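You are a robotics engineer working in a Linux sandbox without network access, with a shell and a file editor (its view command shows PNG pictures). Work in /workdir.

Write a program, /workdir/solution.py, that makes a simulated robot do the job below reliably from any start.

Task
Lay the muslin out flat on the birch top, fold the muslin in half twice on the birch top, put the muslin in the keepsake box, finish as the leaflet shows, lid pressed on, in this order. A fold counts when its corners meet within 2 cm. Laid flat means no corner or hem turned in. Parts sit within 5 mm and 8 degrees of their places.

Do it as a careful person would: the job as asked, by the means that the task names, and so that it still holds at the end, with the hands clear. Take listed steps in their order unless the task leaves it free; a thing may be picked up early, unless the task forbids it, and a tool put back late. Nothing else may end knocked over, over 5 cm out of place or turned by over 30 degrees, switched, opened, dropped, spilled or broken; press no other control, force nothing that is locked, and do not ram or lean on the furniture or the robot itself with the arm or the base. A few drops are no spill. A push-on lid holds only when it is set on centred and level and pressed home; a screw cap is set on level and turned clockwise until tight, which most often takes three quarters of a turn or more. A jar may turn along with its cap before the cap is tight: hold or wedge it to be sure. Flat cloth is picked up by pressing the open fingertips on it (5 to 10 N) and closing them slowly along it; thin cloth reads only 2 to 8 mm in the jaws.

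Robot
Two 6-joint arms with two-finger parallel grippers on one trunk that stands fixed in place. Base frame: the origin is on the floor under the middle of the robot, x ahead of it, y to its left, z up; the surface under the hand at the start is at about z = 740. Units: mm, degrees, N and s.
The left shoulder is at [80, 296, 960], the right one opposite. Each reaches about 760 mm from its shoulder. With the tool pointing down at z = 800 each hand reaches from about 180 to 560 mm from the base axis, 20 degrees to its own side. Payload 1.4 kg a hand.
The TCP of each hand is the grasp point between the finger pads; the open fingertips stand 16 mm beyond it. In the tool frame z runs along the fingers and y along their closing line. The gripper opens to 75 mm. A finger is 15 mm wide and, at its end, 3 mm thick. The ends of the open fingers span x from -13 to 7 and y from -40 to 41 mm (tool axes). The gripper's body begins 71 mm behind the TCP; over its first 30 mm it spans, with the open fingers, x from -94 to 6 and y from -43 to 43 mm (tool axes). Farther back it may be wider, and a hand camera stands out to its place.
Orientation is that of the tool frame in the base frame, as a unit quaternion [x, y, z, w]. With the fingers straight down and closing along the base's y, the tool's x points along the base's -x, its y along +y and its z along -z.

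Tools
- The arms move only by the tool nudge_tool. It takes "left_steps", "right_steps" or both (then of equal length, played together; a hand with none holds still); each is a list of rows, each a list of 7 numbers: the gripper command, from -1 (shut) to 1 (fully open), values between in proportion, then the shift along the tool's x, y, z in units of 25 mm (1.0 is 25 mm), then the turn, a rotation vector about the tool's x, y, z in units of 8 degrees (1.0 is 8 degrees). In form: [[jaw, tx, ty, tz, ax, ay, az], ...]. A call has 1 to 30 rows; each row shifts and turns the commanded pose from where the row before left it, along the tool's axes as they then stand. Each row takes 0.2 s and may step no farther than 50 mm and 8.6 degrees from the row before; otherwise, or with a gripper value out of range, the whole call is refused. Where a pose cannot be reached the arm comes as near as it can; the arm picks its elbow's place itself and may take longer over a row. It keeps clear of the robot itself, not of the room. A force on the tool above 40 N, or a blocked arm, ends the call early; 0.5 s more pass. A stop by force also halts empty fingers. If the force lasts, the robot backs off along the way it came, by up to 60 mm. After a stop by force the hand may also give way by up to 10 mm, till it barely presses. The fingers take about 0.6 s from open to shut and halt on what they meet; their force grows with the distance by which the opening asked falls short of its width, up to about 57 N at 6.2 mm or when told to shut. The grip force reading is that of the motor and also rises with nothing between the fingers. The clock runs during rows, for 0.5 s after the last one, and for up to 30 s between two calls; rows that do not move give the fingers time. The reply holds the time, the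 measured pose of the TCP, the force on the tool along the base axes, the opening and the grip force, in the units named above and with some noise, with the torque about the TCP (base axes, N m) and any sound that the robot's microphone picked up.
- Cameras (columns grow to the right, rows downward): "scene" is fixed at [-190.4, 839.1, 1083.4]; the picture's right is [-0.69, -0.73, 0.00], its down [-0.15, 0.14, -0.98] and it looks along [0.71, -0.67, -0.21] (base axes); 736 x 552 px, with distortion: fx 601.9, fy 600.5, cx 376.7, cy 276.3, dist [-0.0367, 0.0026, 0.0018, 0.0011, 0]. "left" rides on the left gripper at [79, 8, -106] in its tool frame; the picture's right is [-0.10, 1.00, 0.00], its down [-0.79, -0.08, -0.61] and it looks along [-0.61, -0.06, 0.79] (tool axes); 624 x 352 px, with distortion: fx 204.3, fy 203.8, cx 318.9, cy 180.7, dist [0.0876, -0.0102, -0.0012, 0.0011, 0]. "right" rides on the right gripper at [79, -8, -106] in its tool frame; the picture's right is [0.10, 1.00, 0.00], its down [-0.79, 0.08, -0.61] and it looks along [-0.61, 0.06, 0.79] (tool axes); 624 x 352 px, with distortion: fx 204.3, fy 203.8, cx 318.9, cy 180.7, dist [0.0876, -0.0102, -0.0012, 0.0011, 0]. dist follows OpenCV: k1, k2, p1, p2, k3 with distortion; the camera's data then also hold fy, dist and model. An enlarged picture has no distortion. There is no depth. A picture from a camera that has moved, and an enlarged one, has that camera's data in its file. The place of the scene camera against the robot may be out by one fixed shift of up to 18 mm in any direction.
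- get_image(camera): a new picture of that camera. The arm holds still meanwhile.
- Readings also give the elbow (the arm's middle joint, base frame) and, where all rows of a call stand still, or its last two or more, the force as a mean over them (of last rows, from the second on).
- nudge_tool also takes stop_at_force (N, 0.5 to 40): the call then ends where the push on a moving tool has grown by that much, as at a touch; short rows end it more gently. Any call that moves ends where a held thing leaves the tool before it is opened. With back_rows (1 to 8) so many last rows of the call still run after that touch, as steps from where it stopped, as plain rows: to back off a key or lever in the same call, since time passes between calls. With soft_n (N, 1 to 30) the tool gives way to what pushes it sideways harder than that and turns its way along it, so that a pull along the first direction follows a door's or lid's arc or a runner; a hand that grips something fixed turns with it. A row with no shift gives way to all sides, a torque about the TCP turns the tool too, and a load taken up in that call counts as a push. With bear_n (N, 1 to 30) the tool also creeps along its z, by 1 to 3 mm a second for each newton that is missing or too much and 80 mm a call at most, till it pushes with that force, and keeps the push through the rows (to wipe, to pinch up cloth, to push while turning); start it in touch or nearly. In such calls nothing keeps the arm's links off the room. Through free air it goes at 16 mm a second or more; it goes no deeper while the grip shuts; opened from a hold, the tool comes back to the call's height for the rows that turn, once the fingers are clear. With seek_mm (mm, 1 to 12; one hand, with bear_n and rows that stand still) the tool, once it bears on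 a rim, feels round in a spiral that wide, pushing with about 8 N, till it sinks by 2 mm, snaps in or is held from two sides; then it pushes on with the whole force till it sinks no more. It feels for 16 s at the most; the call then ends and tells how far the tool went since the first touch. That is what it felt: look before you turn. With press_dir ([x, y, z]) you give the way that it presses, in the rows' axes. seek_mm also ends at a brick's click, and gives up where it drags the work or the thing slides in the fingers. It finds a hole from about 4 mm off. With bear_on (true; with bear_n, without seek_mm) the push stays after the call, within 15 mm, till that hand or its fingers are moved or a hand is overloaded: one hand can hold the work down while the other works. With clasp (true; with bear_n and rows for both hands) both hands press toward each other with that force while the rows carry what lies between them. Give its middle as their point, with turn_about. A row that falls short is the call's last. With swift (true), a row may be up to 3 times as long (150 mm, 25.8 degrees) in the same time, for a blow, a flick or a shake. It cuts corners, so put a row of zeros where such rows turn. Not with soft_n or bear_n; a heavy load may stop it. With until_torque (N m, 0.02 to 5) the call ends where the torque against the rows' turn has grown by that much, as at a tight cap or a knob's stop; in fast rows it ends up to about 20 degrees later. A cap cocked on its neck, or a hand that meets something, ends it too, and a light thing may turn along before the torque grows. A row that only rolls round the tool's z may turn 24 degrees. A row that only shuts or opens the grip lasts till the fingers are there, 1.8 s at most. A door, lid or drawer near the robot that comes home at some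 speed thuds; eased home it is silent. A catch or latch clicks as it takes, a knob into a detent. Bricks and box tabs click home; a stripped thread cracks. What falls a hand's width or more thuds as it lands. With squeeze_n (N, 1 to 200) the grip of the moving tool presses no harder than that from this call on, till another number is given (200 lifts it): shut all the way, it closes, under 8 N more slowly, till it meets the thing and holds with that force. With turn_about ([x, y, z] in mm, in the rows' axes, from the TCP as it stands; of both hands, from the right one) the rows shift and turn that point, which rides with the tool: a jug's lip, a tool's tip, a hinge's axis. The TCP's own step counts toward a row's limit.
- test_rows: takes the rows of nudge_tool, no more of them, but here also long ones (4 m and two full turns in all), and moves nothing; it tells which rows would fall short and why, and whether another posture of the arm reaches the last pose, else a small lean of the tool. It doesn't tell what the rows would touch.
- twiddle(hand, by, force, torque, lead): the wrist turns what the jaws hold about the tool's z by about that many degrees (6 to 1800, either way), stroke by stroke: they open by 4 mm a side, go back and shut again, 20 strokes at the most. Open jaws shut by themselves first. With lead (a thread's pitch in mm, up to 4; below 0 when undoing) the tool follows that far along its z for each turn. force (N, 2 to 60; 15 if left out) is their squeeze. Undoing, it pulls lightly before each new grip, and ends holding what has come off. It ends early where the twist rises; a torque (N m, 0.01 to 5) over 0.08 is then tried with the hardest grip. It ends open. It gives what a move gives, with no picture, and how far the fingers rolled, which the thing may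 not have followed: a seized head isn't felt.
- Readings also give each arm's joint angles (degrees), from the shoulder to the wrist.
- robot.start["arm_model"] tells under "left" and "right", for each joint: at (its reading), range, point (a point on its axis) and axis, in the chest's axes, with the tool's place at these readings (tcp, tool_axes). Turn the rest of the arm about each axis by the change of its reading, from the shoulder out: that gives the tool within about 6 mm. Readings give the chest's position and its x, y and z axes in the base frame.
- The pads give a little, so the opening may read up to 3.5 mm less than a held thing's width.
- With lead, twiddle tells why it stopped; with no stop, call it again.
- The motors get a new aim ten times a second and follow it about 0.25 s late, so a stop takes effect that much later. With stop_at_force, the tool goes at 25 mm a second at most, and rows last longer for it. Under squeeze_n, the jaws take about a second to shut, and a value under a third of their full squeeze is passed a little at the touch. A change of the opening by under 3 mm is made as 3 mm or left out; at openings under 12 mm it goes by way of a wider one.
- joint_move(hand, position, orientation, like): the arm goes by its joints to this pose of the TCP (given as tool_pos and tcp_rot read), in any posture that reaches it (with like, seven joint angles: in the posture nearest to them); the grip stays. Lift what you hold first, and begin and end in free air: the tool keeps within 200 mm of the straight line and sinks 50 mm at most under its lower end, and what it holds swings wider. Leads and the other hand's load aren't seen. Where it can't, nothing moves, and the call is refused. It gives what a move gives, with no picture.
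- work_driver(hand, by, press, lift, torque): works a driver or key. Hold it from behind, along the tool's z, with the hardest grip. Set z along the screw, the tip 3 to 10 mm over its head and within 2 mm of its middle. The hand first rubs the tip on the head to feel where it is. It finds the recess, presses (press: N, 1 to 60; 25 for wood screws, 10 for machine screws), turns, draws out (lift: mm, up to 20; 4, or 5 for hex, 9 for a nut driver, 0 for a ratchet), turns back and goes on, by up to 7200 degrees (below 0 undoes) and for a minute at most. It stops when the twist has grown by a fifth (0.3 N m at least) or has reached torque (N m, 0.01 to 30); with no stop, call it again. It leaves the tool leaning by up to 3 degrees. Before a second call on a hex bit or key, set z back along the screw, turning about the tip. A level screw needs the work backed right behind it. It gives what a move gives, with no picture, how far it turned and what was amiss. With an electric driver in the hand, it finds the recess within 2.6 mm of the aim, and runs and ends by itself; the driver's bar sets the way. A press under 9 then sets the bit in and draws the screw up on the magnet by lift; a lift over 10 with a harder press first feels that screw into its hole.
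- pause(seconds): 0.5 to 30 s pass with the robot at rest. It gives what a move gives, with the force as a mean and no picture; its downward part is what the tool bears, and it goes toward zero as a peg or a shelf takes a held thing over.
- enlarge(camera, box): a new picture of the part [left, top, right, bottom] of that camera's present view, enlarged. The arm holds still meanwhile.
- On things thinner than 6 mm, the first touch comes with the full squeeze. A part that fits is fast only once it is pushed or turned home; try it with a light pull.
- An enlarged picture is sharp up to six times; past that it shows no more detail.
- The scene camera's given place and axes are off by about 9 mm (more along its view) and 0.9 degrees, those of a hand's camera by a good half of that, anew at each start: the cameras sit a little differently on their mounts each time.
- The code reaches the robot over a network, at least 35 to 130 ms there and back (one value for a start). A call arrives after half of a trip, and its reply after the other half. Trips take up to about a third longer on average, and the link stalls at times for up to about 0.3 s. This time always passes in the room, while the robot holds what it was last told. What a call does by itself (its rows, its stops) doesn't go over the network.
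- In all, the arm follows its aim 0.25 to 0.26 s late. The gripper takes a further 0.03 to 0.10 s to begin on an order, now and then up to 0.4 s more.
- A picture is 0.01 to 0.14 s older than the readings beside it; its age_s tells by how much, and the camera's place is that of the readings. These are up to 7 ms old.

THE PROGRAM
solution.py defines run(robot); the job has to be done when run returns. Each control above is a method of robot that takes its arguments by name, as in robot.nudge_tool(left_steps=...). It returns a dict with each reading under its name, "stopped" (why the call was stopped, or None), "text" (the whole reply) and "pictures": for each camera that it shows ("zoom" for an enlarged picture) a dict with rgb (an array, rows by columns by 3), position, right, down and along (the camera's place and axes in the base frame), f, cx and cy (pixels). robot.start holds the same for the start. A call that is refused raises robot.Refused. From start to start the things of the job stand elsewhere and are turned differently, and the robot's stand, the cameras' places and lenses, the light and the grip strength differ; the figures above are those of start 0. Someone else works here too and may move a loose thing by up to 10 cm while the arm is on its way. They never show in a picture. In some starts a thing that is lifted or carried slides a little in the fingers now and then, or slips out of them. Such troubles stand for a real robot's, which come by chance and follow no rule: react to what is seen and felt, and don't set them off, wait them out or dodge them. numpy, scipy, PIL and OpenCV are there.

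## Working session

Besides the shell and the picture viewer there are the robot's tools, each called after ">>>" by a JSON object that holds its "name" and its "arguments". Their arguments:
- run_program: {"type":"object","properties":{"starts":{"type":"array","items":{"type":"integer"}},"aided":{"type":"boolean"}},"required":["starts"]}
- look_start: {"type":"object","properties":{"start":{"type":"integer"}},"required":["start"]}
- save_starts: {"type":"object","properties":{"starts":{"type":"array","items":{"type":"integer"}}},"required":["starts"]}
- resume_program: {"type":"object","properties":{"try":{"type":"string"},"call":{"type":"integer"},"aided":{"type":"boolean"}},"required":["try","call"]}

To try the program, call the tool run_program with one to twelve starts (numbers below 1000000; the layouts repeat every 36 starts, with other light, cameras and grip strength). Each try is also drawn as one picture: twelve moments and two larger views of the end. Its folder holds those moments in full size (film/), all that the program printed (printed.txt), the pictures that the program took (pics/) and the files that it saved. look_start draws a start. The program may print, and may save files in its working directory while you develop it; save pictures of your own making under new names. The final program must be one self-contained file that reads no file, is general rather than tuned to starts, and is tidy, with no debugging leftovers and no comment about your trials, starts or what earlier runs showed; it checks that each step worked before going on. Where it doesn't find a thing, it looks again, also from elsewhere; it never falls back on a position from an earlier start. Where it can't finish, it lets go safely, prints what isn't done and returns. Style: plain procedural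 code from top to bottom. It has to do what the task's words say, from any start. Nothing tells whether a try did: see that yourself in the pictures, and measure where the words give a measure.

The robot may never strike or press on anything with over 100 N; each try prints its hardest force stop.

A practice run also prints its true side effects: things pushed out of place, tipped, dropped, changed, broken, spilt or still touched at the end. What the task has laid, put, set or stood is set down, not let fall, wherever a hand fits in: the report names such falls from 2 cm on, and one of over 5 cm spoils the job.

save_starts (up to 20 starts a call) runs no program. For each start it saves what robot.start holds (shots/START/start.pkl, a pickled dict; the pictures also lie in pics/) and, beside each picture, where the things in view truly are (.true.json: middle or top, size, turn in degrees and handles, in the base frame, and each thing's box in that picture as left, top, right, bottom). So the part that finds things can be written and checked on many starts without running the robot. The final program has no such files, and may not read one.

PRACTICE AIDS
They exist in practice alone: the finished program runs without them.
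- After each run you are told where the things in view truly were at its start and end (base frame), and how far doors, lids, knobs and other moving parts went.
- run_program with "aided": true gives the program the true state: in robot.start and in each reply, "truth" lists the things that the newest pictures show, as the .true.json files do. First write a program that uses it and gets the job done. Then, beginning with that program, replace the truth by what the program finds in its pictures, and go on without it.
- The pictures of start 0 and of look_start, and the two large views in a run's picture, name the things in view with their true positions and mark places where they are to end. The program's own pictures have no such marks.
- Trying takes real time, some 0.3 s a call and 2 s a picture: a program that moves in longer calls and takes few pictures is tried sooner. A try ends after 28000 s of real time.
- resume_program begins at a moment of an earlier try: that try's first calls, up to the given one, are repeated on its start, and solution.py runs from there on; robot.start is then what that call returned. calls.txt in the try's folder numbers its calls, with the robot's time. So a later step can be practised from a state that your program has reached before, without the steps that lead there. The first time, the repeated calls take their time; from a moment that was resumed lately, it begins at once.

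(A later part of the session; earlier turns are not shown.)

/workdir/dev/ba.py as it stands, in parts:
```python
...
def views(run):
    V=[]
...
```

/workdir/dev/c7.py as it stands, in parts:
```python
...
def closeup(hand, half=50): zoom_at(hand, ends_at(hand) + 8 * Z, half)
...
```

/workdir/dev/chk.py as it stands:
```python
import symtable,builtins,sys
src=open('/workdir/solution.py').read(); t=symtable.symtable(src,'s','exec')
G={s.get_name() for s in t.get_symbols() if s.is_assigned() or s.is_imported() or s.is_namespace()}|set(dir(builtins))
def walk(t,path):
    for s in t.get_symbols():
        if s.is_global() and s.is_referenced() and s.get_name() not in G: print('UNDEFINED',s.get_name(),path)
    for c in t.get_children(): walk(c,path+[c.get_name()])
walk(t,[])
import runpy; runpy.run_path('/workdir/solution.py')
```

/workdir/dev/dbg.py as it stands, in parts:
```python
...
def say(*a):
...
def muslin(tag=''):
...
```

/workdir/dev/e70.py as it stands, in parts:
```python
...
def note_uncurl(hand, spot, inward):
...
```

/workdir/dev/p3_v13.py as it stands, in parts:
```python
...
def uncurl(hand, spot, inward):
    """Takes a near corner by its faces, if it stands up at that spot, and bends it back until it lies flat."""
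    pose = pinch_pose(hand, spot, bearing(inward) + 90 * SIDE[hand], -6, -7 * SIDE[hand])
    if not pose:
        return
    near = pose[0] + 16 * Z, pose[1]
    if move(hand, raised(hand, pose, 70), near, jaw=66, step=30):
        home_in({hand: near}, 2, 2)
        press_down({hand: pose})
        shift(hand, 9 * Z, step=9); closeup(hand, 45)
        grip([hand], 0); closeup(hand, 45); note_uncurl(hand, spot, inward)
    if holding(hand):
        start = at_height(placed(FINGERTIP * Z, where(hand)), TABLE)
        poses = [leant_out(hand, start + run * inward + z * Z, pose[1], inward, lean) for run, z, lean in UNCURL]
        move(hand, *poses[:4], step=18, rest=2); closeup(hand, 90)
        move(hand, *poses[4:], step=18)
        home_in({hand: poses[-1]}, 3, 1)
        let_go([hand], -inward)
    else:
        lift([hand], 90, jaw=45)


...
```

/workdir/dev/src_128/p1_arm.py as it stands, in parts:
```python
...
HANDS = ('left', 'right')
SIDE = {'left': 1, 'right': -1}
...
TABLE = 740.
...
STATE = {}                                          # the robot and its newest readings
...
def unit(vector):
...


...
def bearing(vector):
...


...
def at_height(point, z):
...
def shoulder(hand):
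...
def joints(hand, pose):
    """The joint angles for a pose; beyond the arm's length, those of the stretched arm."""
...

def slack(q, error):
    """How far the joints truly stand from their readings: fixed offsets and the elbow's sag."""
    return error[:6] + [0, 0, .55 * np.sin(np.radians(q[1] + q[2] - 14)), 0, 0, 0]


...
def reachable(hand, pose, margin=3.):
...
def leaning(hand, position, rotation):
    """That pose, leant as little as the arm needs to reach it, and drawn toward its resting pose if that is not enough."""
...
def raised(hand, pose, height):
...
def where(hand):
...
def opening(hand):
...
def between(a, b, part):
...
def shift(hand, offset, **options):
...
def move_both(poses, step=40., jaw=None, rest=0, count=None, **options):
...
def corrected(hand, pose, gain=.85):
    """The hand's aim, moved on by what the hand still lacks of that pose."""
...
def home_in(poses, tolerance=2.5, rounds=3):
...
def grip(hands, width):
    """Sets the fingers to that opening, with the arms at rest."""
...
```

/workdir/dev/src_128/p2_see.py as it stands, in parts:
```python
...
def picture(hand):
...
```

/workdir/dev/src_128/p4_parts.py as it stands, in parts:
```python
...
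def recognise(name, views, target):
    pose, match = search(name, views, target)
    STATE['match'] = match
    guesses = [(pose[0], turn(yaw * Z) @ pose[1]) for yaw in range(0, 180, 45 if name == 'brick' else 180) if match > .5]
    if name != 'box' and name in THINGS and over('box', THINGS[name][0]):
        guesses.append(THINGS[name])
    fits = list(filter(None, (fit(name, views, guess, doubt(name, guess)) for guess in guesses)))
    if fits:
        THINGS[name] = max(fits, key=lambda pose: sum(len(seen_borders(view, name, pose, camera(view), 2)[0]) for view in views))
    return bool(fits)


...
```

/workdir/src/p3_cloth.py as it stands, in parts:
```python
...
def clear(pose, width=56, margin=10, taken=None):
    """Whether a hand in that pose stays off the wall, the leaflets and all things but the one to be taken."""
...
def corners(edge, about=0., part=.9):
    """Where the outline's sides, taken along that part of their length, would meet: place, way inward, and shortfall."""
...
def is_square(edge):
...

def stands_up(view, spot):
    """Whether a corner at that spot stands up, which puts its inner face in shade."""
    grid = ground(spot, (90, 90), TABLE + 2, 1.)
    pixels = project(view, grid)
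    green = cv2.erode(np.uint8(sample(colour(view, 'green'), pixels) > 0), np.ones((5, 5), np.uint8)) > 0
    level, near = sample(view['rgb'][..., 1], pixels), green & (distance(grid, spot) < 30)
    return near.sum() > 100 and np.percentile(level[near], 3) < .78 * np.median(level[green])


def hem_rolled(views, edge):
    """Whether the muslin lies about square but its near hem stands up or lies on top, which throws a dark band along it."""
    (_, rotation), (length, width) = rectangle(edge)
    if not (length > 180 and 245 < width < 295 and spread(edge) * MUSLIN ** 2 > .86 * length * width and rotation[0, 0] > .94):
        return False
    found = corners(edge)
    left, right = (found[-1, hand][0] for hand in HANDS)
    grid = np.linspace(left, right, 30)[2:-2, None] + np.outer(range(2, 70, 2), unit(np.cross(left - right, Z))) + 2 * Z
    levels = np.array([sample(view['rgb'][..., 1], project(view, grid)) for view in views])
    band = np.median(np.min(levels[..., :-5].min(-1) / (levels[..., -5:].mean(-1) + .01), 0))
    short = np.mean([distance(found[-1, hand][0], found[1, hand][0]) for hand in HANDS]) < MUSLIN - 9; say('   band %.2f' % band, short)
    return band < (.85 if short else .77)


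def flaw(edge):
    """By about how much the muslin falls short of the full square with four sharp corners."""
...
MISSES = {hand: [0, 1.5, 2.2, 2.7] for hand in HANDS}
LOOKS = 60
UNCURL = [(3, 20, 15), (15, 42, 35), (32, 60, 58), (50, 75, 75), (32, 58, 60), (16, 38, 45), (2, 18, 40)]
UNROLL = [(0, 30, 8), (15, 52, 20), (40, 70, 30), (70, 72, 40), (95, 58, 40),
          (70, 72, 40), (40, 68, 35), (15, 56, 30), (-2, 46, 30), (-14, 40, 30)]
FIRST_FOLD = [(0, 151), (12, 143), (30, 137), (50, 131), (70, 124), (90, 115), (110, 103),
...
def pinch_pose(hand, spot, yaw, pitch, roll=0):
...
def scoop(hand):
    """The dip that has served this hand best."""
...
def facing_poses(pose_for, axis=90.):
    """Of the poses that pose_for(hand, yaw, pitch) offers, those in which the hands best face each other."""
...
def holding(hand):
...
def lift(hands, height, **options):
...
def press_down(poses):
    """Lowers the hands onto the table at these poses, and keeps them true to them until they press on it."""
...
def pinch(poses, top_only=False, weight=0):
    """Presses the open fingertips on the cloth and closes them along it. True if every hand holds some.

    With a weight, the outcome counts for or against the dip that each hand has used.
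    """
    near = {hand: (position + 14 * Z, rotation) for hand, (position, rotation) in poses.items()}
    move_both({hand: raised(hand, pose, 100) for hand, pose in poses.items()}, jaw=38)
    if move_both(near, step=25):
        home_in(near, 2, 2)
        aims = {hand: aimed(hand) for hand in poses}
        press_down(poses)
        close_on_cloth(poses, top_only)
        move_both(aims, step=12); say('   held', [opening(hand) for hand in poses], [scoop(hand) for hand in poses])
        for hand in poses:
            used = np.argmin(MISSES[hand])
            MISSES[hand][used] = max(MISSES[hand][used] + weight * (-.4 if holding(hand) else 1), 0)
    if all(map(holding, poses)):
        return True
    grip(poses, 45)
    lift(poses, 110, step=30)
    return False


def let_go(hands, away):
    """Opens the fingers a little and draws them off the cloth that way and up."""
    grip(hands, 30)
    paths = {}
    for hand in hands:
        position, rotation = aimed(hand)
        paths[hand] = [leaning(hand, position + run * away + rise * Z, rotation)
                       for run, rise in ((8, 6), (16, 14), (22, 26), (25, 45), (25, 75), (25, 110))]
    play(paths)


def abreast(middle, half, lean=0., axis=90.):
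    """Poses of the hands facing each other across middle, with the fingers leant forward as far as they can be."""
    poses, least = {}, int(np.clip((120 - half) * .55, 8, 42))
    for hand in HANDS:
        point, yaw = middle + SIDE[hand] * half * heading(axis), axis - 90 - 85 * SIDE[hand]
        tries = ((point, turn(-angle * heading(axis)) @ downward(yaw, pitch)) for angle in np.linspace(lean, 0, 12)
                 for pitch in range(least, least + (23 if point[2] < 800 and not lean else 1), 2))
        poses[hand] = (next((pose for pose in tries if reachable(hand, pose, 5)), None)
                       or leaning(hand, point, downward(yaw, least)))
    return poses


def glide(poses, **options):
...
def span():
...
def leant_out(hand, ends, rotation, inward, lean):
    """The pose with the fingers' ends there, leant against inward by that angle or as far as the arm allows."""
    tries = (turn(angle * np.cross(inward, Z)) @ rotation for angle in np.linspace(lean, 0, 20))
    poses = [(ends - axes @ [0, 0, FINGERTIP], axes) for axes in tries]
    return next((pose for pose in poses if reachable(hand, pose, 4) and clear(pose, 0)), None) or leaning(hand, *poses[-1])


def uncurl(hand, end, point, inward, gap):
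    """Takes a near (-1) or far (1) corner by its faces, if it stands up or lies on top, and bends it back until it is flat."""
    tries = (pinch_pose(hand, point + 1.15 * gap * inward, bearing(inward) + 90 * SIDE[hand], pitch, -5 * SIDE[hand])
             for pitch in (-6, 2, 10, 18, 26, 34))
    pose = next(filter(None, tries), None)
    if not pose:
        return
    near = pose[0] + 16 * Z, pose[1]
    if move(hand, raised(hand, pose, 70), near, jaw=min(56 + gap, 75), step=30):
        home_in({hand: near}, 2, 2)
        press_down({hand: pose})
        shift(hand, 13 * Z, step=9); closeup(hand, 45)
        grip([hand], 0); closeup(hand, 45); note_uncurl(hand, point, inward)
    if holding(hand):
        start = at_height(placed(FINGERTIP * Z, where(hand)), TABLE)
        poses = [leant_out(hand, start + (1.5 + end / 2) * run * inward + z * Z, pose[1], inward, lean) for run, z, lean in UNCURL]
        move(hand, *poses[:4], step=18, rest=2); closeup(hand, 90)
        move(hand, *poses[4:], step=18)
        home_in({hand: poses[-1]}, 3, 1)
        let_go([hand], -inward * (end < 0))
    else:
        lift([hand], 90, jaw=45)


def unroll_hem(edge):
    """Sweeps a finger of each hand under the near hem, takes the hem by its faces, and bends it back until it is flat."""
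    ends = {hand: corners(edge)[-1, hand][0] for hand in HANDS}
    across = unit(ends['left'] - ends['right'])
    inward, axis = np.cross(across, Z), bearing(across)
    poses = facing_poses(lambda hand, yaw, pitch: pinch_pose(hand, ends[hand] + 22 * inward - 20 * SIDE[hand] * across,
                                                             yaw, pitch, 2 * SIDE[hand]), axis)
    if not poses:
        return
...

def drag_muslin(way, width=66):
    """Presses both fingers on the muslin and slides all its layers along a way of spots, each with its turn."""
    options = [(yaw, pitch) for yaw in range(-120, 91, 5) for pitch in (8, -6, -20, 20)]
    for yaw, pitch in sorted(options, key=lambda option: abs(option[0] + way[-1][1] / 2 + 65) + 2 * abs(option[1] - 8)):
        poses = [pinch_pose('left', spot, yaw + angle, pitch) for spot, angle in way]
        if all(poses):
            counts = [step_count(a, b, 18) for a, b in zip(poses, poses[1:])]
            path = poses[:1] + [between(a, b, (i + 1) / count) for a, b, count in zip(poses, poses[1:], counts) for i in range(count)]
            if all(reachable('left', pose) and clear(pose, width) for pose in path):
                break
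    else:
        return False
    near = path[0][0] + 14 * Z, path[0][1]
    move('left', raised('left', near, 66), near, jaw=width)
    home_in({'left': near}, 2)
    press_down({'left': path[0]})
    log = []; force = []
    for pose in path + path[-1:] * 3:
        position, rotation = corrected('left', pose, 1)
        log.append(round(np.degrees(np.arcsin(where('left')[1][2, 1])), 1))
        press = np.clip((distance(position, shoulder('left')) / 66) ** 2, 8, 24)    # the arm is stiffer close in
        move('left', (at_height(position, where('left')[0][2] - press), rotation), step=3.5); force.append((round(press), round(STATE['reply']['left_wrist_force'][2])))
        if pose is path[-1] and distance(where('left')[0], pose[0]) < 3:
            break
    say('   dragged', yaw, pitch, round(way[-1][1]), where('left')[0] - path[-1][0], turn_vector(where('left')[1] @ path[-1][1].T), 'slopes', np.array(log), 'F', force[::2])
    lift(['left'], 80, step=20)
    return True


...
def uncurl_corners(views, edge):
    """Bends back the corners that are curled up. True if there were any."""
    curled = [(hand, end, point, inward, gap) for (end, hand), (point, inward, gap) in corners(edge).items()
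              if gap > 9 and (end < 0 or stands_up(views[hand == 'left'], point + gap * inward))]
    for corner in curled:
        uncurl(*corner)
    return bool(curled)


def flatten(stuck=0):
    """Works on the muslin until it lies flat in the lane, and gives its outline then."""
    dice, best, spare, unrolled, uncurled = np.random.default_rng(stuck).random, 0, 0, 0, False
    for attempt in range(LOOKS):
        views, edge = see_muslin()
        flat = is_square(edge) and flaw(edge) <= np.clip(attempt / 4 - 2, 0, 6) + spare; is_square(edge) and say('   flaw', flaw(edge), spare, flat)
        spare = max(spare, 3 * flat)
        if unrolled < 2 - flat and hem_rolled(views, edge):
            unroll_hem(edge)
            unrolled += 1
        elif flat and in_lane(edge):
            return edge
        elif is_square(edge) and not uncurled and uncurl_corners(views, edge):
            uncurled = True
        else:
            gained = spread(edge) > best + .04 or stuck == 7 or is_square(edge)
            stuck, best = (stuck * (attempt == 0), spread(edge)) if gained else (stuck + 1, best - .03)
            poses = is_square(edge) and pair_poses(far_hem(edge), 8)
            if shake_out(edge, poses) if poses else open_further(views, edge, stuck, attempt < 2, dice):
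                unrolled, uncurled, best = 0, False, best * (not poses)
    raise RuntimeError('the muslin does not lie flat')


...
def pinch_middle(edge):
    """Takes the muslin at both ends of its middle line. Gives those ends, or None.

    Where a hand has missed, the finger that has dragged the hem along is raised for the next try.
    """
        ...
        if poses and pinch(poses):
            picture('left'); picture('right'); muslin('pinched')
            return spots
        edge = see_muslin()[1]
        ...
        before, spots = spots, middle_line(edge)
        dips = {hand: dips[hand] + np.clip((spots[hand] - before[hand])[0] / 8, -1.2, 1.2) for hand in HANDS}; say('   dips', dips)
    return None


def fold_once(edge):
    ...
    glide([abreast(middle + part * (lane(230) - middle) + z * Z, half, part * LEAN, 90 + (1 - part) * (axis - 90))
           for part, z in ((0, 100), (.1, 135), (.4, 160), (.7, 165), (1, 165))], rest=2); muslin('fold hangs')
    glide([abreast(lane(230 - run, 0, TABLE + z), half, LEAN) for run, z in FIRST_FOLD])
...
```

```bash
cd /workdir; cp -r src dev/src_129; python3 - <<'E'
import re
def sub(s,a,b,n=1):
    assert s.count(a)>=1,a
    return s.replace(a,b)
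p='src/p3_cloth.py'; s=open(p).read()
# debugging out
s=sub(s,"; say('   band %.2f' % band, short)","")
s=sub(s,"; say('   held', [opening(hand) for hand in poses], [scoop(hand) for hand in poses])","")
s=sub(s,"shift(hand, 13 * Z, step=9); closeup(hand, 45)","shift(hand, 13 * Z, step=9)")
s=sub(s,"; closeup(hand, 45); note_uncurl(hand, point, inward)","")
s=sub(s,"; closeup(hand, 90)","")
s=sub(s,"    log = []; force = []\n","")
s=sub(s,"        log.append(round(np.degrees(np.arcsin(where('left')[1][2, 1])), 1))\n","")
s=sub(s,"; force.append((round(press), round(STATE['reply']['left_wrist_force'][2])))","")
s=re.sub(r"    say\('   dragged'.*\n","",s)
s=sub(s,"; is_square(edge) and say('   flaw', flaw(edge), spare, flat)","")
s=sub(s,"            picture('left'); picture('right'); muslin('pinched')\n","")
s=sub(s,"; say('   dips', dips)","")
s=sub(s,"; muslin('fold hangs')","")
# letting go
s=sub(s,'''        paths[hand] = [leaning(hand, position + run * away + rise * Z, rotation)
                       for run, rise in ((8, 6), (16, 14), (22, 26), (25, 45), (25, 75), (25, 110))]
''','''        room = next((run for run in range(25, 0, -5) if reachable(hand, (position + run * away + 26 * Z, rotation))), 0)
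        paths[hand] = [leaning(hand, position + min(run, room) * away + rise * Z, rotation)
                       for run, rise in ((8, 6), (16, 14), (22, 26), (25, 45), (25, 75), (25, 110))]
''')
s=sub(s,"int(np.clip((120 - half) * .55, 8, 42))","int(np.clip(max((120 - half) * .55, (295 - middle[0]) * .35), 8, 42))")
# uncurl
s=sub(s,'''    return next((pose for pose in poses if reachable(hand, pose, 4) and clear(pose, 0)), None) or leaning(hand, *poses[-1])
''','''    fitting = (pose for pose in poses if reachable(hand, pose, 8) and clear(pose, 0)
               and forearm_reach(hand, pose) < STATE['home'][0][0] + 255)
    return next(fitting, None) or leaning(hand, *poses[-1])
''')
s=sub(s,"UNCURL = [(3, 20, 15), (15, 42, 35), (32, 60, 58), (50, 75, 75), (32, 58, 60), (16, 38, 45), (2, 18, 40)]",
        "UNCURL = [(6, 20, 15), (28, 42, 35), (60, 60, 58), (94, 75, 75), (60, 58, 60), (30, 38, 45), (4, 18, 40)]")
s=sub(s,"start + (1.5 + end / 2) * run * inward","start + run * inward")
s=sub(s,"(end < 0 or stands_up(views[hand == 'left'], point + gap * inward))]","stands_up(views[(hand == 'left') == (end > 0)], point + gap * inward, .81 - .03 * end)]")
s=sub(s,"def stands_up(view, spot):","def stands_up(view, spot, shade):")
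s=sub(s,"< .78 * np.median(level[green])","< shade * np.median(level[green])")
a=s.index('def unroll_hem'); b=s.index('def drag_muslin')
s=s[:a]+'''def catch_hem(poses, inward, height):
    """Sweeps the inner fingers out to the outer ones, that high above the table, and shuts them on the hem between."""
    near = {hand: (position + 16 * Z, rotation) for hand, (position, rotation) in poses.items()}
    move_both({hand: raised(hand, pose, 80) for hand, pose in poses.items()}, jaw=60)
    if not move_both(near, step=25):
        return
    home_in(near, 2, 2)
    press_down(poses)
    hover = {hand: (where(hand)[0] + height * Z, where(hand)[1]) for hand in poses}
    lift(poses, 13 + height, step=9)
    home_in(hover, 2)
    for width in (47, 33, 20):
        move_both({hand: corrected(hand, (position - (30 - width / 2) * inward, rotation), 1)
                   for hand, (position, rotation) in hover.items()}, jaw=width, step=8)
    grip(poses, 0)


def unroll_hem(edge):
    """Takes the near hem by its faces with both hands, and bends it back until it is flat."""
    ends = {hand: corners(edge)[-1, hand][0] for hand in HANDS}
    across = unit(ends['left'] - ends['right'])
    inward, axis = np.cross(across, Z), bearing(across)
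    poses = facing_poses(lambda hand, yaw, pitch: pinch_pose(hand, ends[hand] + 22 * inward - 20 * SIDE[hand] * across,
                                                             yaw, pitch, 3 * SIDE[hand]), axis)
    if not poses:
        return
    catch_hem(poses, inward, 4.5)
    if not all(map(holding, HANDS)):
        catch_hem({hand: poses[hand] for hand in HANDS if not holding(hand)}, inward, 1)
    if any(map(holding, HANDS)):
        middle, half = at_height(sum(where(hand)[0] for hand in HANDS) / 2, TABLE), span() / 2 + 4
        poses = [abreast(middle + run * inward + z * Z, half, lean, axis) for run, z, lean in UNROLL]
        glide(poses[:5], rest=2)
        glide(poses[5:])
        let_go(HANDS, -X)
    else:
        lift(HANDS, 90, jaw=45)


'''+s[b:]
s=sub(s,"(15, 56, 30), (-2, 46, 30), (-14, 40, 30)]","(15, 56, 30), (-2, 46, 30), (-12, 40, 30)]")
s=sub(s,"dice, best, spare, unrolled, uncurled = np.random.default_rng(stuck).random, 0, 0, 0, False\n    for attempt in range(LOOKS):",
        "dice, best, spare, unrolled, uncurled = np.random.default_rng(stuck).random, 0, 0, False, False\n    for attempt, _ in enumerate(LOOKS):")
s=sub(s,"if unrolled < 2 - flat and hem_rolled","if not unrolled and hem_rolled")
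s=sub(s,"unrolled += 1","unrolled = True")
s=sub(s,"unrolled, uncurled, best = 0, False,","unrolled, uncurled, best = False, False,")
s=sub(s,"LOOKS = 60\n","LOOKS = iter(range(80))                             # the looks that may be spent on flattening, over the whole job\n")
open(p,'w').write(s)

p='src/p1_arm.py'; s=open(p).read()
s=sub(s,'''def slack(q, error):''','''def forearm_reach(hand, pose):
    """How far ahead the end of the forearm stands."""
    swing, upper, elbow = np.radians(joints(hand, pose)[:3] - [0, 0, 13.72])
    return shoulder(hand)[0] + np.cos(swing) * (20 + 264.2 * np.sin(upper) + 252.2 * np.sin(upper + elbow))


def slack(q, error):''')
open(p,'w').write(s)

p='src/p4_parts.py'; s=open(p).read()
s=re.sub(r"    STATE\['fit'\] = .*\n","",s); s=sub(s,"    STATE['match'] = match\n","")
s=re.sub(r" +say\(.*\n","",s)
open(p,'w').write(s)

p='src/p5_brink.py'; s=open(p).read()
s=re.sub(r"(?m)^ +say\(.*\n","",s); s=re.sub(r"(?m)^ +closeup\(.*\n","",s)
s=re.sub(r"; (closeup|muslin|meet|say|len\(rise\)).*","",s)
open(p,'w').write(s)
p='src/p6_job.py'; s=open(p).read()
s=re.sub(r"; say.*","",s); open(p,'w').write(s)
E
grep -nE 'say\(|closeup|muslin\(.[a-z]+.\)|meet\(|report\(|DBG|note_hem|; ' src/*.py | grep -v '"""' | grep -v '#' ; diff dev/src_129/p5_brink.py src/p5_brink.py | grep '^>' ; diff dev/src_129/p4_parts.py src/p4_parts.py; cat src/p2_see.py
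```

```text
src/p5_brink.py:33:def watch_muslin(spot):
>     home_in({'left': below}, 2)
>         move('left', corrected('left', pose, 1), step=8)
>     grip(['left'], 0)
>             play({'left': arc(right, [(part, z, share * lean) for part, z, share in FOLD_UP] + FOLD_OVER[:3])}, rest=2)
>             right = strip_end(right, axes, -1)
>             home_in({'left': poses[-1]}, 1.5)
>             start = placed(FINGERTIP * Z, where('left'))
>                            for back, z, share in STOW_UP]}, rest=2)
>             home_in({'left': poses[-1]}, 3, 2)
76d75
<     STATE['fit'] = [int(c) for c in counts], [len(g) for g in view_gaps(x)], round(float(x[6]), 2)
98d96
<     STATE['match'] = match
293d290
<     say('    held', bool(seen), STATE['fit'], STATE['grasp'][0])
303d299
<         say('   off', in_hand('left')[0] - goal[0], turn_vector(in_hand('left')[1] @ goal[1].T), 'box', STATE['fit'], THINGS['box'][0])
308d303
<     say('   lowered', high, in_hand('left')[0] - goal[0]); picture('left'); report(name)
321d315
<     say('   hook', in_hand('left')[0] - goal[0], turn_vector(in_hand('left')[1] @ goal[1].T)); picture('left'); report('lid')
324d317
<         say('    way', way, in_hand('left')[0] - goal[0], turn_vector(in_hand('left')[1] @ goal[1].T))
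326d318
<     say('   lowered', high, in_hand('left')[0] - goal[0]); picture('left'); report('lid')
336d327
<     say('   pressed', where('left')[0] - aimed('left')[0], STATE['reply']['left_wrist_force'])
346d336
<     say('   seated?', STATE['fit'], seen and (seen[0] - goal[0], turn_vector(seen[1] @ goal[1].T))); report(name, 'PACKED')


# ---------------------------------------------------------------- pictures

BALANCE = {}                                        # colour gains that give the wood one hue in both cameras
MOUNT = {}                                          # each camera's given pose in its tool's axes


def balance_colours(hand, rgb):
    pixels = cv2.blur(rgb.astype(np.float32), (3, 3)).reshape(-1, 3) + 4
    red, blue = np.log(pixels[:, 0] / pixels[:, 1]), np.log(pixels[:, 2] / pixels[:, 1])
    warm = (pixels[:, 0] > 70) & (red > .1) & (blue < -.2)
    warm &= blue < np.median(blue[warm])
    gains = np.exp([.17 - np.median(red[warm]), 0, -.33 - np.median(blue[warm])])
    BALANCE[hand] = (gains / np.median(pixels[warm, 1])).astype(np.float32)


def as_view(hand, shot):
    position, rotation = reading(hand)
    axes = np.array([shot['right'], shot['down'], shot['along']]).T
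    return {'hand': hand, 'rgb': shot['rgb'] * BALANCE[hand], 'joints': joints(hand, reading(hand)),
            'mount': (rotation.T @ (shot['position'] - position), rotation.T @ axes),
            'focal': np.array([shot['f'], shot.get('fy', shot['f'])]), 'centre': np.array([shot['cx'], shot['cy']]),
            'dist': np.array(shot.get('dist', np.zeros(5)), float)}


def picture(hand):
    return as_view(hand, STATE['robot'].get_image(camera=hand)['pictures'][hand])


def camera(view, error=None, play_in_joints=0):
    error = ERROR[view['hand']] if error is None else error
    position, rotation = true_pose(view['hand'], view['joints'] + play_in_joints, error)
    return position + rotation @ (view['mount'][0] + error[6:9]), rotation @ view['mount'][1] @ turn(error[9:12])


def project(view, points, eye=None):
    """Where points show in the picture; far outside it for those that the lens does not take in."""
    position, rotation = eye or camera(view)
    local = (points - position) @ rotation
    u, v = np.moveaxis(local[..., :2] / np.maximum(local[..., 2:], 1e-3), -1, 0)
    k1, k2, p1, p2, k3 = view['dist']
    r = np.minimum(u * u + v * v, 6)
    gain = 1 + r * (k1 + r * (k2 + r * k3))
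    bent = [u * gain + 2 * p1 * u * v + p2 * (r + 2 * u * u), v * gain + p1 * (r + 2 * v * v) + 2 * p2 * u * v]
    return np.stack(bent, -1) * view['focal'] + view['centre']


def sample(image, pixels, outside=0.):
    return map_coordinates(image, [pixels[..., 1], pixels[..., 0]], order=1, cval=outside, output=float)


def colour(view, name):
    """A map of the picture that is positive where it shows that colour."""
    if name not in view:
        r, g, b = np.moveaxis(cv2.GaussianBlur(view['rgb'], (0, 0), .7) + .03, -1, 0)
        red, blue = np.log(r / g), np.log(b / g)
        view[name] = {
            'dark': lambda: .36 - np.maximum(np.maximum(r, g), b),
            'blue': lambda: np.minimum(blue - red - .12, blue + .02),
            'green': lambda: np.minimum(-red - .04, .04 - blue),
            'red': lambda: red - blue / 2 - .62,
            'pink': lambda: np.minimum(red - .28, blue + .08),
            'wood': lambda: np.minimum(np.minimum(red - .03, .4 - red), -blue - .14),
            'white': lambda: .16 - np.hypot(red - .01, blue + .05),
            'grey': lambda: .2 - np.hypot(red + .05, blue - .02),
        }[name]()
        if name != 'dark':
            view[name] = np.minimum(view[name], .1 - colour(view, 'dark'))
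    return view[name]


def ground(middle, size, z, step):
    """A level grid of points about middle; its rows go along x and its columns along y."""
    spans = [middle[i] + np.arange(-size[i] / 2, size[i] / 2 + step / 2, step) for i in range(2)]
    xs, ys = np.meshgrid(*spans, indexing='ij')
    return np.dstack([xs, ys, np.full_like(xs, z)])


# ---------------------------------------------------------------- fitting shapes to outlines

def cuboid(size, spacing=6.):
    """Points on a cuboid's edges, each with the edge's direction and the normals of its two faces."""
    low, high = np.array([[-size[0] / 2, -size[1] / 2, 0], [size[0] / 2, size[1] / 2, size[2]]])
    axes, edges = np.eye(3), []
    for along, a, b in ((0, 1, 2), (1, 0, 2), (2, 0, 1)):
        for sign_a, sign_b in ((-1, -1), (-1, 1), (1, -1), (1, 1)):
            corner = np.where(axes[a] * sign_a + axes[b] * sign_b > 0, high, low)
            for run in np.arange(spacing / 2, size[along] - 1, spacing):
                edges.append([corner + axes[along] * run, axes[along], axes[a] * sign_a, axes[b] * sign_b])
    return np.array(edges)


def top_edges(edges):
    """Those edges of an upright shape that run round its top, made to count from every side."""
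    top = edges[edges[:, 3, 2] + edges[:, 2, 2] > .5]
    return np.stack([top[:, 0], top[:, 1], 0 * top[:, 1] + Z, (top[:, 2] + top[:, 3] - Z) / 10 - Z], 1)


SIZE = {'box': (208, 208, 70), 'lid': (216, 216, 20), 'tray': (56, 199, 20), 'tin': (41, 41, 25), 'brick': (45, 25, 24)}
SYMMETRY = {'box': 90, 'lid': 90, 'tray': 180, 'tin': 15, 'brick': 180}
COLOUR = {'box': 'blue', 'lid': 'blue', 'tray': 'white', 'tin': 'grey', 'brick': 'red'}
EDGES = {'box': cuboid(SIZE['box']), 'lid': cuboid(SIZE['lid']), 'brick': cuboid((44, 24, 23.5), 2.),
         'tray': top_edges(cuboid(SIZE['tray'], 3.)),
         'tin': top_edges(np.array([[20.1 * heading(a) + 25 * Z, heading(a + 90), heading(a), Z] for a in range(0, 360, 6)]))}
CONTRASTS = {                                       # other colours, and a mix of channels that falls toward them
    'blue': [(('wood', 'white'), (-1, 0, 1))],
    'white': [(('wood', 'white'), (0, 0, 1)), (('blue', 'green'), (1, 0, 0))],
    'grey': [(('wood',), (-1, 0, 1)), (('white', 'blue', 'green'), (1, 0, 0))],
    'red': [(('wood', 'white', 'blue', 'green'), (1, -1, 0))]}


def outline(view, edges, pose, eye):
    """Those edge points that bound the shape in this view: the points, their pixels and outward normals."""
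    points = placed(edges[:, 0], pose)
    along, face_a, face_b = (edges[:, i] @ pose[1].T for i in (1, 2, 3))
    pixels = project(view, points, eye)
    keep = np.sum((eye[0] - points) * face_a, 1) * np.sum((eye[0] - points) * face_b, 1) < 0
    keep &= np.all((pixels > 4) & (pixels < np.array(view['rgb'].shape[1::-1]) - 5), 1)
    points, pixels = points[keep], pixels[keep]
    normals = (project(view, points + along[keep], eye) - pixels)[:, ::-1] * [1, -1]
    outward = project(view, points + (face_a + face_b)[keep], eye) - pixels
    normals *= (np.sign(np.sum(normals * outward, 1)) / np.linalg.norm(normals, axis=1))[:, None]
    return edges[keep, 0], pixels, normals


def borders(view, expected, inner, outer, weights, reach):
    """Moves each outline point along its normal to where the inner colour meets an outer one."""
    points, pixels, normals = expected
    offsets = np.arange(-reach - 2.5, reach + 2.6, .5)
    line = pixels[:, None] + offsets[:, None] * normals[:, None]
    level = sample(view['rgb'] @ np.float32(weights), line)
    fall = level[:, 3:-7] - level[:, 7:-3]
    beyond = np.max([sample(colour(view, name), line) for name in outer], 0)
    valid = (sample(colour(view, inner), line)[:, :-10] > 0) & (beyond[:, 10:] > 0) & (fall > .05)
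    offsets, rows = offsets[5:-5], np.arange(len(points))[:, None]
    best = np.argmax(fall * valid * (1 - .4 * abs(offsets) / reach), 1)[:, None]
    near = np.clip(best + np.arange(-2, 3), 0, len(offsets) - 1)
    share = np.maximum(fall[rows, near] - fall[rows, best] / 2, 1e-9)
    found = pixels + normals * (np.sum(offsets[near] * share, 1) / share.sum(1))[:, None]
    keep = valid[rows, best].ravel()
    return points[keep], found[keep], normals[keep]


def seen_borders(view, name, pose, eye, reach):
    sunk = name == 'brick' and over('box', pose[0]) and 25 < pose[0][2] - TABLE < 50
    expected = outline(view, EDGES[name][EDGES[name][:, 0, 2] >= 18 * sunk], pose, eye)
    found = [borders(view, expected, COLOUR[name], *contrast, reach) for contrast in CONTRASTS[COLOUR[name]]]
    return [np.concatenate(part) for part in zip(*found)]


def gaps(view, seen, pose, eye):
    points, pixels, normals = seen
    return np.sum((project(view, placed(points, pose), eye) - pixels) * normals, 1)


def improve(misfit, x, scale):
    """One least-squares step. misfit gives gaps, of which the wide ones count less, and doubts in units of one."""
    gap, doubt = misfit(x)
    errors = np.r_[gap, doubt]
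    slopes = np.array([np.concatenate(misfit(x + nudge)) - errors for nudge in np.eye(len(x)) * 1e-3]) / 1e-3
    weights = np.r_[.3 / (scale ** 2 + gap ** 2), np.ones(len(doubt))]
    return x - np.linalg.solve((slopes * weights) @ slopes.T, slopes @ (weights * errors))


def nudged(pose, change):
    return pose[0] + change[:3], turn(change[3:6]) @ pose[1]


# ---------------------------------------------------------------- calibration

CALIBRATION_POSES = {                               # x, y, z, yaw, pitch, roll
    'left': [(290, 340, 990, -60, 30, 0), (290, 200, 1020, -80, -10, 20), (310, 280, 890, -80, 0, 30),
             (310, 120, 890, -60, 10, 30), (290, -30, 960, 20, -15, -10), (300, 70, 890, 40, -10, -30),
             (310, 340, 920, 70, -20, -30)],
    'right': [(290, -170, 890, -60, -20, 20), (300, 10, 890, -30, 0, -10), (320, 0, 950, 0, 10, 0),
              (380, -10, 960, 30, 10, 10), (300, -90, 900, 70, 30, -20), (260, -270, 970, 80, 20, 0),
              (290, -300, 900, 30, 20, 20)]}
BACKLASH = [.2, .08, .08, .15, .15, .15]
FINGER_ENDS = np.array([[5.3, -39.8, FINGERTIP], [5.3, 39.8, FINGERTIP]])


def square_matches(view, grid, step):
    """For each yaw and place on the grid, how well a blue square of the lid's size fits the view there."""
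    pixels = project(view, grid)
    evidence = np.float32(sample(colour(view, 'blue'), pixels) > 0) - (sample(colour(view, 'wood'), pixels) > 0)
    local = ground((0, 0), (360, 360), 0, step)
    matches = []
    for yaw in range(0, 90, 5):
        size = np.max(abs(local @ turn(yaw * Z)), -1)
        pattern = np.float32(size < 108) - 1.5 * np.float32((size > 112) & (size < 135))
        matches.append(cv2.filter2D(evidence, -1, pattern / np.sum(size < 108), borderType=cv2.BORDER_CONSTANT))
    return np.array(matches)


def rough_squares(views):
    """Rough poses of the two blue squares on the table: the box, which stands to the left, and the lid."""
    grid = ground((380, 0), (560, 1160), TABLE + 40, 8.)
    matches = np.array([square_matches(view, grid, 8.) for view in views])
    total, poses = np.maximum(matches.max(1), 0).sum(0), []
    for _ in range(2):
        middle = grid.reshape(-1, 3)[total.argmax()]
        yaw = 5. * np.maximum(matches[:, :, distance(grid, middle) < 50].max(2), 0).sum(0).argmax()
        poses.append((at_height(middle, TABLE), turn(wrap(yaw, 90) * Z)))
        total[distance(grid, middle) < 210] = 0
    return sorted(poses, key=lambda pose: -pose[0][1])


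def finger_ends(views):
    """The pixels of the open fingers' ends, which stand still while the background changes."""
    zoom = 4
    level = np.percentile([view['rgb'][..., 0] for view in views], 70, axis=0).astype(np.float32)
    level = cv2.resize(level, None, fx=zoom, fy=zoom, interpolation=cv2.INTER_CUBIC)
    ends = []
    for guess in project(views[0], FINGER_ENDS, views[0]['mount']):
        left, top = ((guess - 30) * zoom).astype(int)
        window = level[top:top + 60 * zoom, left:left + 60 * zoom]
        dark = np.uint8(window < (np.percentile(window, 3) + np.percentile(window, 65)) / 2)
        _, labels, stats, _ = cv2.connectedComponentsWithStats(dark)
        rows, columns = np.nonzero(labels == 1 + stats[1:, 4].argmax())
        ends.append([columns[rows <= rows.min() + zoom].mean() + left, rows.min() + top])
    return (np.array(ends) + .5) / zoom - .5


def fit_arms(views):
    """Finds both arms' errors, and the poses of box and lid, that explain all views. Gives the worst view's gap."""
    rough = rough_squares(views)
    own = {hand: [view for view in views if view['hand'] == hand] for hand in HANDS}
    ends = {hand: finger_ends(own[hand]) for hand in HANDS}
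    arm = [.7, .7, 1, 2.5, 2.5, 2.5, 6, 6, 6, .4, .4, .4, 15, 6, 4]
    spread = np.r_[arm, arm, [50, 50, .7, .01, .01, 15], [50, 50, 6, 2, 2, 15], BACKLASH * len(views)]
    x = np.zeros(len(spread))

    def unpack(x):
        errors = {'left': x[:15], 'right': x[15:30]}
        eyes = [camera(view, errors[view['hand']], play) for view, play in zip(views, x[42:].reshape(-1, 6))]
        return errors, [nudged(rough[0], x[30:36]), nudged(rough[1], x[36:42])], eyes

    def arm_doubts(hand, error):
        """The fingers' ends show where they are, and the readings are right within millimetres at rest."""
        view, q = own[hand][0], joints(hand, rest_pose(hand))
        eye = view['mount'][0] + error[6:9], view['mount'][1] @ turn(error[9:12])
        return np.r_[(project(view, FINGER_ENDS, eye) - ends[hand]).ravel() / .6,
                     (true_pose(hand, q, error)[0] - tool_pose(hand, q)[0]) / 4]

    def view_gaps(x):
        _, poses, eyes = unpack(x)
        return [np.concatenate([gaps(view, part, pose, eye) for part, pose in zip(both, poses)])
                for view, both, eye in zip(views, seen, eyes)]

    def misfit(x):
        return np.concatenate(view_gaps(x)), np.r_[x / spread, arm_doubts('left', x[:15]), arm_doubts('right', x[15:30])]

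    for reach in (40, 30, 22, 15, 9, 5, 3, 3):
        _, poses, eyes = unpack(x)
        seen = [[seen_borders(view, name, pose, eye, reach) for name, pose in zip(('box', 'lid'), poses)]
                for view, eye in zip(views, eyes)]
        x = improve(misfit, x, reach / 5)
    errors, (THINGS['box'], THINGS['lid']), _ = unpack(x)
    ERROR.update(errors)
    return max(np.median(abs(gap)) if len(gap) > 15 else np.inf for gap in view_gaps(x))


def calibrate():
    for _ in range(3):
        views = []
        for hand in HANDS:
            ERROR[hand] = np.zeros(15)
            park(hand, jaw=75)
        for hand in HANDS:
            for pose in CALIBRATION_POSES[hand]:
                move(hand, (np.array(pose[:3], float), downward(*pose[3:])), rest=2)
                views.append(picture(hand))
            park(hand)
        if fit_arms(views) < .5:
            return
    raise RuntimeError('the box and its lid were not found')


def begin(robot):
    STATE.update(robot=robot, reply=robot.start)
    for hand in HANDS:
        AIM[hand], JAW[hand] = reading(hand), 75.
        balance_colours(hand, robot.start['pictures'][hand]['rgb'])
        MOUNT[hand] = as_view(hand, robot.start['pictures'][hand])['mount']
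```

```bash
cd /workdir; wc -l src/*.py; cat dev/mk.sh; cat dev/dbg.py; cat dev/x0.py; ls dev | tr '\n' ' '
```

```text
  290 src/p1_arm.py
  285 src/p2_see.py
  584 src/p3_cloth.py
  373 src/p4_parts.py
  224 src/p5_brink.py
  117 src/p6_job.py
 1873 total
cd /workdir; cat src/p[1-8]*.py > dev/sol.py; F=""; for n in "$@"; do F="$F dev/$n.py"; done; cat dev/sol.py dev/dbg.py dev/x0.py $F > solution.py; python3 dev/chk.py; date


# ================= development layer
import pickle, time, traceback
np.set_printoptions(precision=1, suppress=True, linewidth=220)
DBG = {'views': [], 'calls': 0, 'truth': {}, 'marks': {}}
def say(*a):
    if 'out' not in DBG: DBG['out'] = open('out.txt', 'w')
    print(f"[{DBG['calls']} t{STATE['reply']['time_s']:.0f}]", *a, file=DBG['out'], flush=True)
def callers(): return [f.name for f in traceback.extract_stack() if f.name not in ('<module>', 'run', 'main', 'call', 'callers', 'as_view', 'picture', '<listcomp>', 'play')][-5:]
class Proxy:
    def __init__(self, robot): self.robot = robot; self.start = robot.start; self.Refused = robot.Refused; self.note(robot.start)
    def note(self, r):
        if 'truth' in r: DBG['truth'].update({t['name']: t for t in r['truth']})
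    def __getattr__(self, name):
        def call(**k):
            try: r = getattr(self.robot, name)(**k)
            except self.Refused as e: say('  REFUSED', name, str(e)[:200], callers()); raise
            DBG['calls'] += 1; self.note(r)
            if name in ('nudge_tool', 'joint_move', 'pause'):
                odd = [l[:230] for l in r['text'].split('\n') if not l.startswith(('left_', 'right_', 'chest', 'time_s', 'truth', 'head', 'stops so far')) and 'joints allow' not in l]
                if odd: say('  !!', name, odd, callers(), *[(h, joints(h, AIM[h]), np.array(r[h + '_joint angles'])) for h in HANDS if h + '_steps' in k])
            return r
        return call
_as_view = as_view
def as_view(hand, shot):
    v = _as_view(hand, shot)
    DBG['views'].append(dict({k: w for k, w in v.items() if k != 'rgb'}, png=cv2.imencode('.png', shot['rgb'])[1], gain=BALANCE[hand], call=DBG['calls'],
        tag=callers(), truth=dict(DBG['truth']), things=dict(THINGS), jaw=JAW.get(hand), t=STATE['reply']['time_s']))
    return v
def muslin(tag=''):
    m = DBG['truth'].get('muslin', {})
    say(tag, 'muslin', ' '.join(f'({c[0]:.0f},{c[1]:.0f},{c[2] - 740:.0f})' for c in m.get('own_corners', [])), m.get('lies_open'), m.get('top_z'), {k: v for k, v in m.items() if 'fold' in k})
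    return np.array(m.get('own_corners'))
def state(hand, tag=''):
    r = STATE['reply']; say(' ', tag, hand, where(hand)[0], 'aim', aimed(hand)[0], 'F', r.get(hand + '_mean force', r[hand + '_wrist_force']), 'w', opening(hand), r[hand + '_grip_force'])
def mark(name):
    DBG['marks'][name] = pickle.dumps(dict(call=DBG['calls'], AIM=AIM, JAW=JAW, ERROR=ERROR, THINGS=THINGS, BALANCE=BALANCE, MOUNT=MOUNT, STATE={k: v for k, v in STATE.items() if k not in ('robot', 'reply')})); say('MARK', name)
def restore(robot, blob):
    d = pickle.loads(blob); STATE.update(robot=robot, reply=robot.start)
    for k in ('AIM', 'JAW', 'ERROR', 'THINGS', 'BALANCE', 'MOUNT', 'STATE'): globals()[k].update(d[k])
_run = run
def run(robot):
    t = time.time()
    try: main(Proxy(robot))
    except Exception: say(traceback.format_exc()); print('EXC', traceback.format_exc().split('\n')[-2])
    finally:
        say('end; real', round(time.time() - t))
        pickle.dump(dict(views=DBG['views'], error=ERROR, things=THINGS, mount=MOUNT, marks=DBG['marks'], state={k: v for k, v in STATE.items() if k not in ('robot', 'reply')}, extra=DBG.get('extra')), open('log.pkl', 'wb'))
STARTS = {-190.4: 0, -1076.1: 1, -183.2: 2, -150.0: 3, 141.5: 4, 91.3: 5, 145.1: 6, -69.2: 7, 124.0: 8, -431.3: 9, -166.3: 10, 167.9: 11, -263.1: 12, -59.2: 13, -333.3: 14, -29.3: 15, -257.6: 16, 33.6: 17, -447.9: 18, 11.2: 19, -254.6: 20, -1.5: 21, -322.0: 22, 37.2: 23, -107.8: 24, -93.2: 25, -201.4: 26, -19.9: 27, -260.4: 28, 120.2: 29, 113.9: 30, 21.8: 31, 89.6: 32, -731.4: 33, 38.0: 34, -196.0: 35}
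a-1.png a.png a1.png b.png b.sh ba.py ba0.pkl ba2.py ba22.pkl ba26.pkl ba29.pkl c1.py c2.py c3.py c4.py c5.py c6.py c7.py cals.py chk.py dbg.py design.py e1.py e10.py e11.py e12.py e13.py e14.py e15.py e16.py e17.py e18.py e19.py e2.py e20.py e21.py e22.py e23.py e24.py e25.py e26.py e27.py e28.py e29.py e3.py e30.py e31.py e32.py e33.py e4.py e40.py e41.py e42.py e5.py e50.py e51.py e52.py e53.py e54.py e55.py e56.py e57.py e58.py e59.py e6.py e60.py e61.py e62.py e63.py e64.py e65.py e66.py e67.py e68.py e69.py e7.py e70.py e8.py e9.py fit0.pkl fit0.py fit22.pkl fit26.pkl fit29.pkl kin.py lib0.py lib1.py m_left.png m_right.png m_scene.png mk.sh mkcal.py mont.py off.py p3_old.py p3_v10.py p3_v11.py p3_v12.py p3_v13.py p3_v14.py p3_v3.py p3_v4.py p3_v5.py p3_v6.py p3_v7.py p3_v8.py p3_v9.py p5_v1.py p5_v2.py p5_v3.py p5_v4.py p5_v5.py q res.py rows75.pkl rs.sh sol.py src_127 src_128 src_129 st1.py st2.py st3.py t1.py t10.py t100.py t101.py t102.py t103.py t104.pkl t104.py t105.pkl t105.py t106.py t107.pkl t107.py t108.py t109.py t11.py t110.py t111.py t12.py t13.py t14.py t15.py t16.py t17.py t18.py t19.py t2.py t3.py t30.py t31.py t4.py t40.py t41.py t42.py t43.py t44.py t45.py t46.py t47.py t48.py t49.py t5.py t50.py t51.py t6.py t60.py t61.py t62.py t63.py t64.py t65.py t7.py t70.py t71.py t72.py t73.py t74.py t75.py t76.py t77.py t78.py t79.py t8.py t80.py t81.py t82.py t83.py t84.pkl t84.py t85.py t86.pkl t86.py t87.pkl t87.py t88.py t89.py t9.py t90.py t91.py t92.py t93.py t94.py t95.py t96.py t97.py t98.py t99.py tab.py tips.npy u1.pkl u1.py u2.pkl u2.py v.py vall.py vl2.py vl3.py vlook.py vm.py vp.py vs.py vw.py vz.py vz2.py x0.py x1.py x1old.py x2.py x3.py x4.py x9.py zooms26.pkl 
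```

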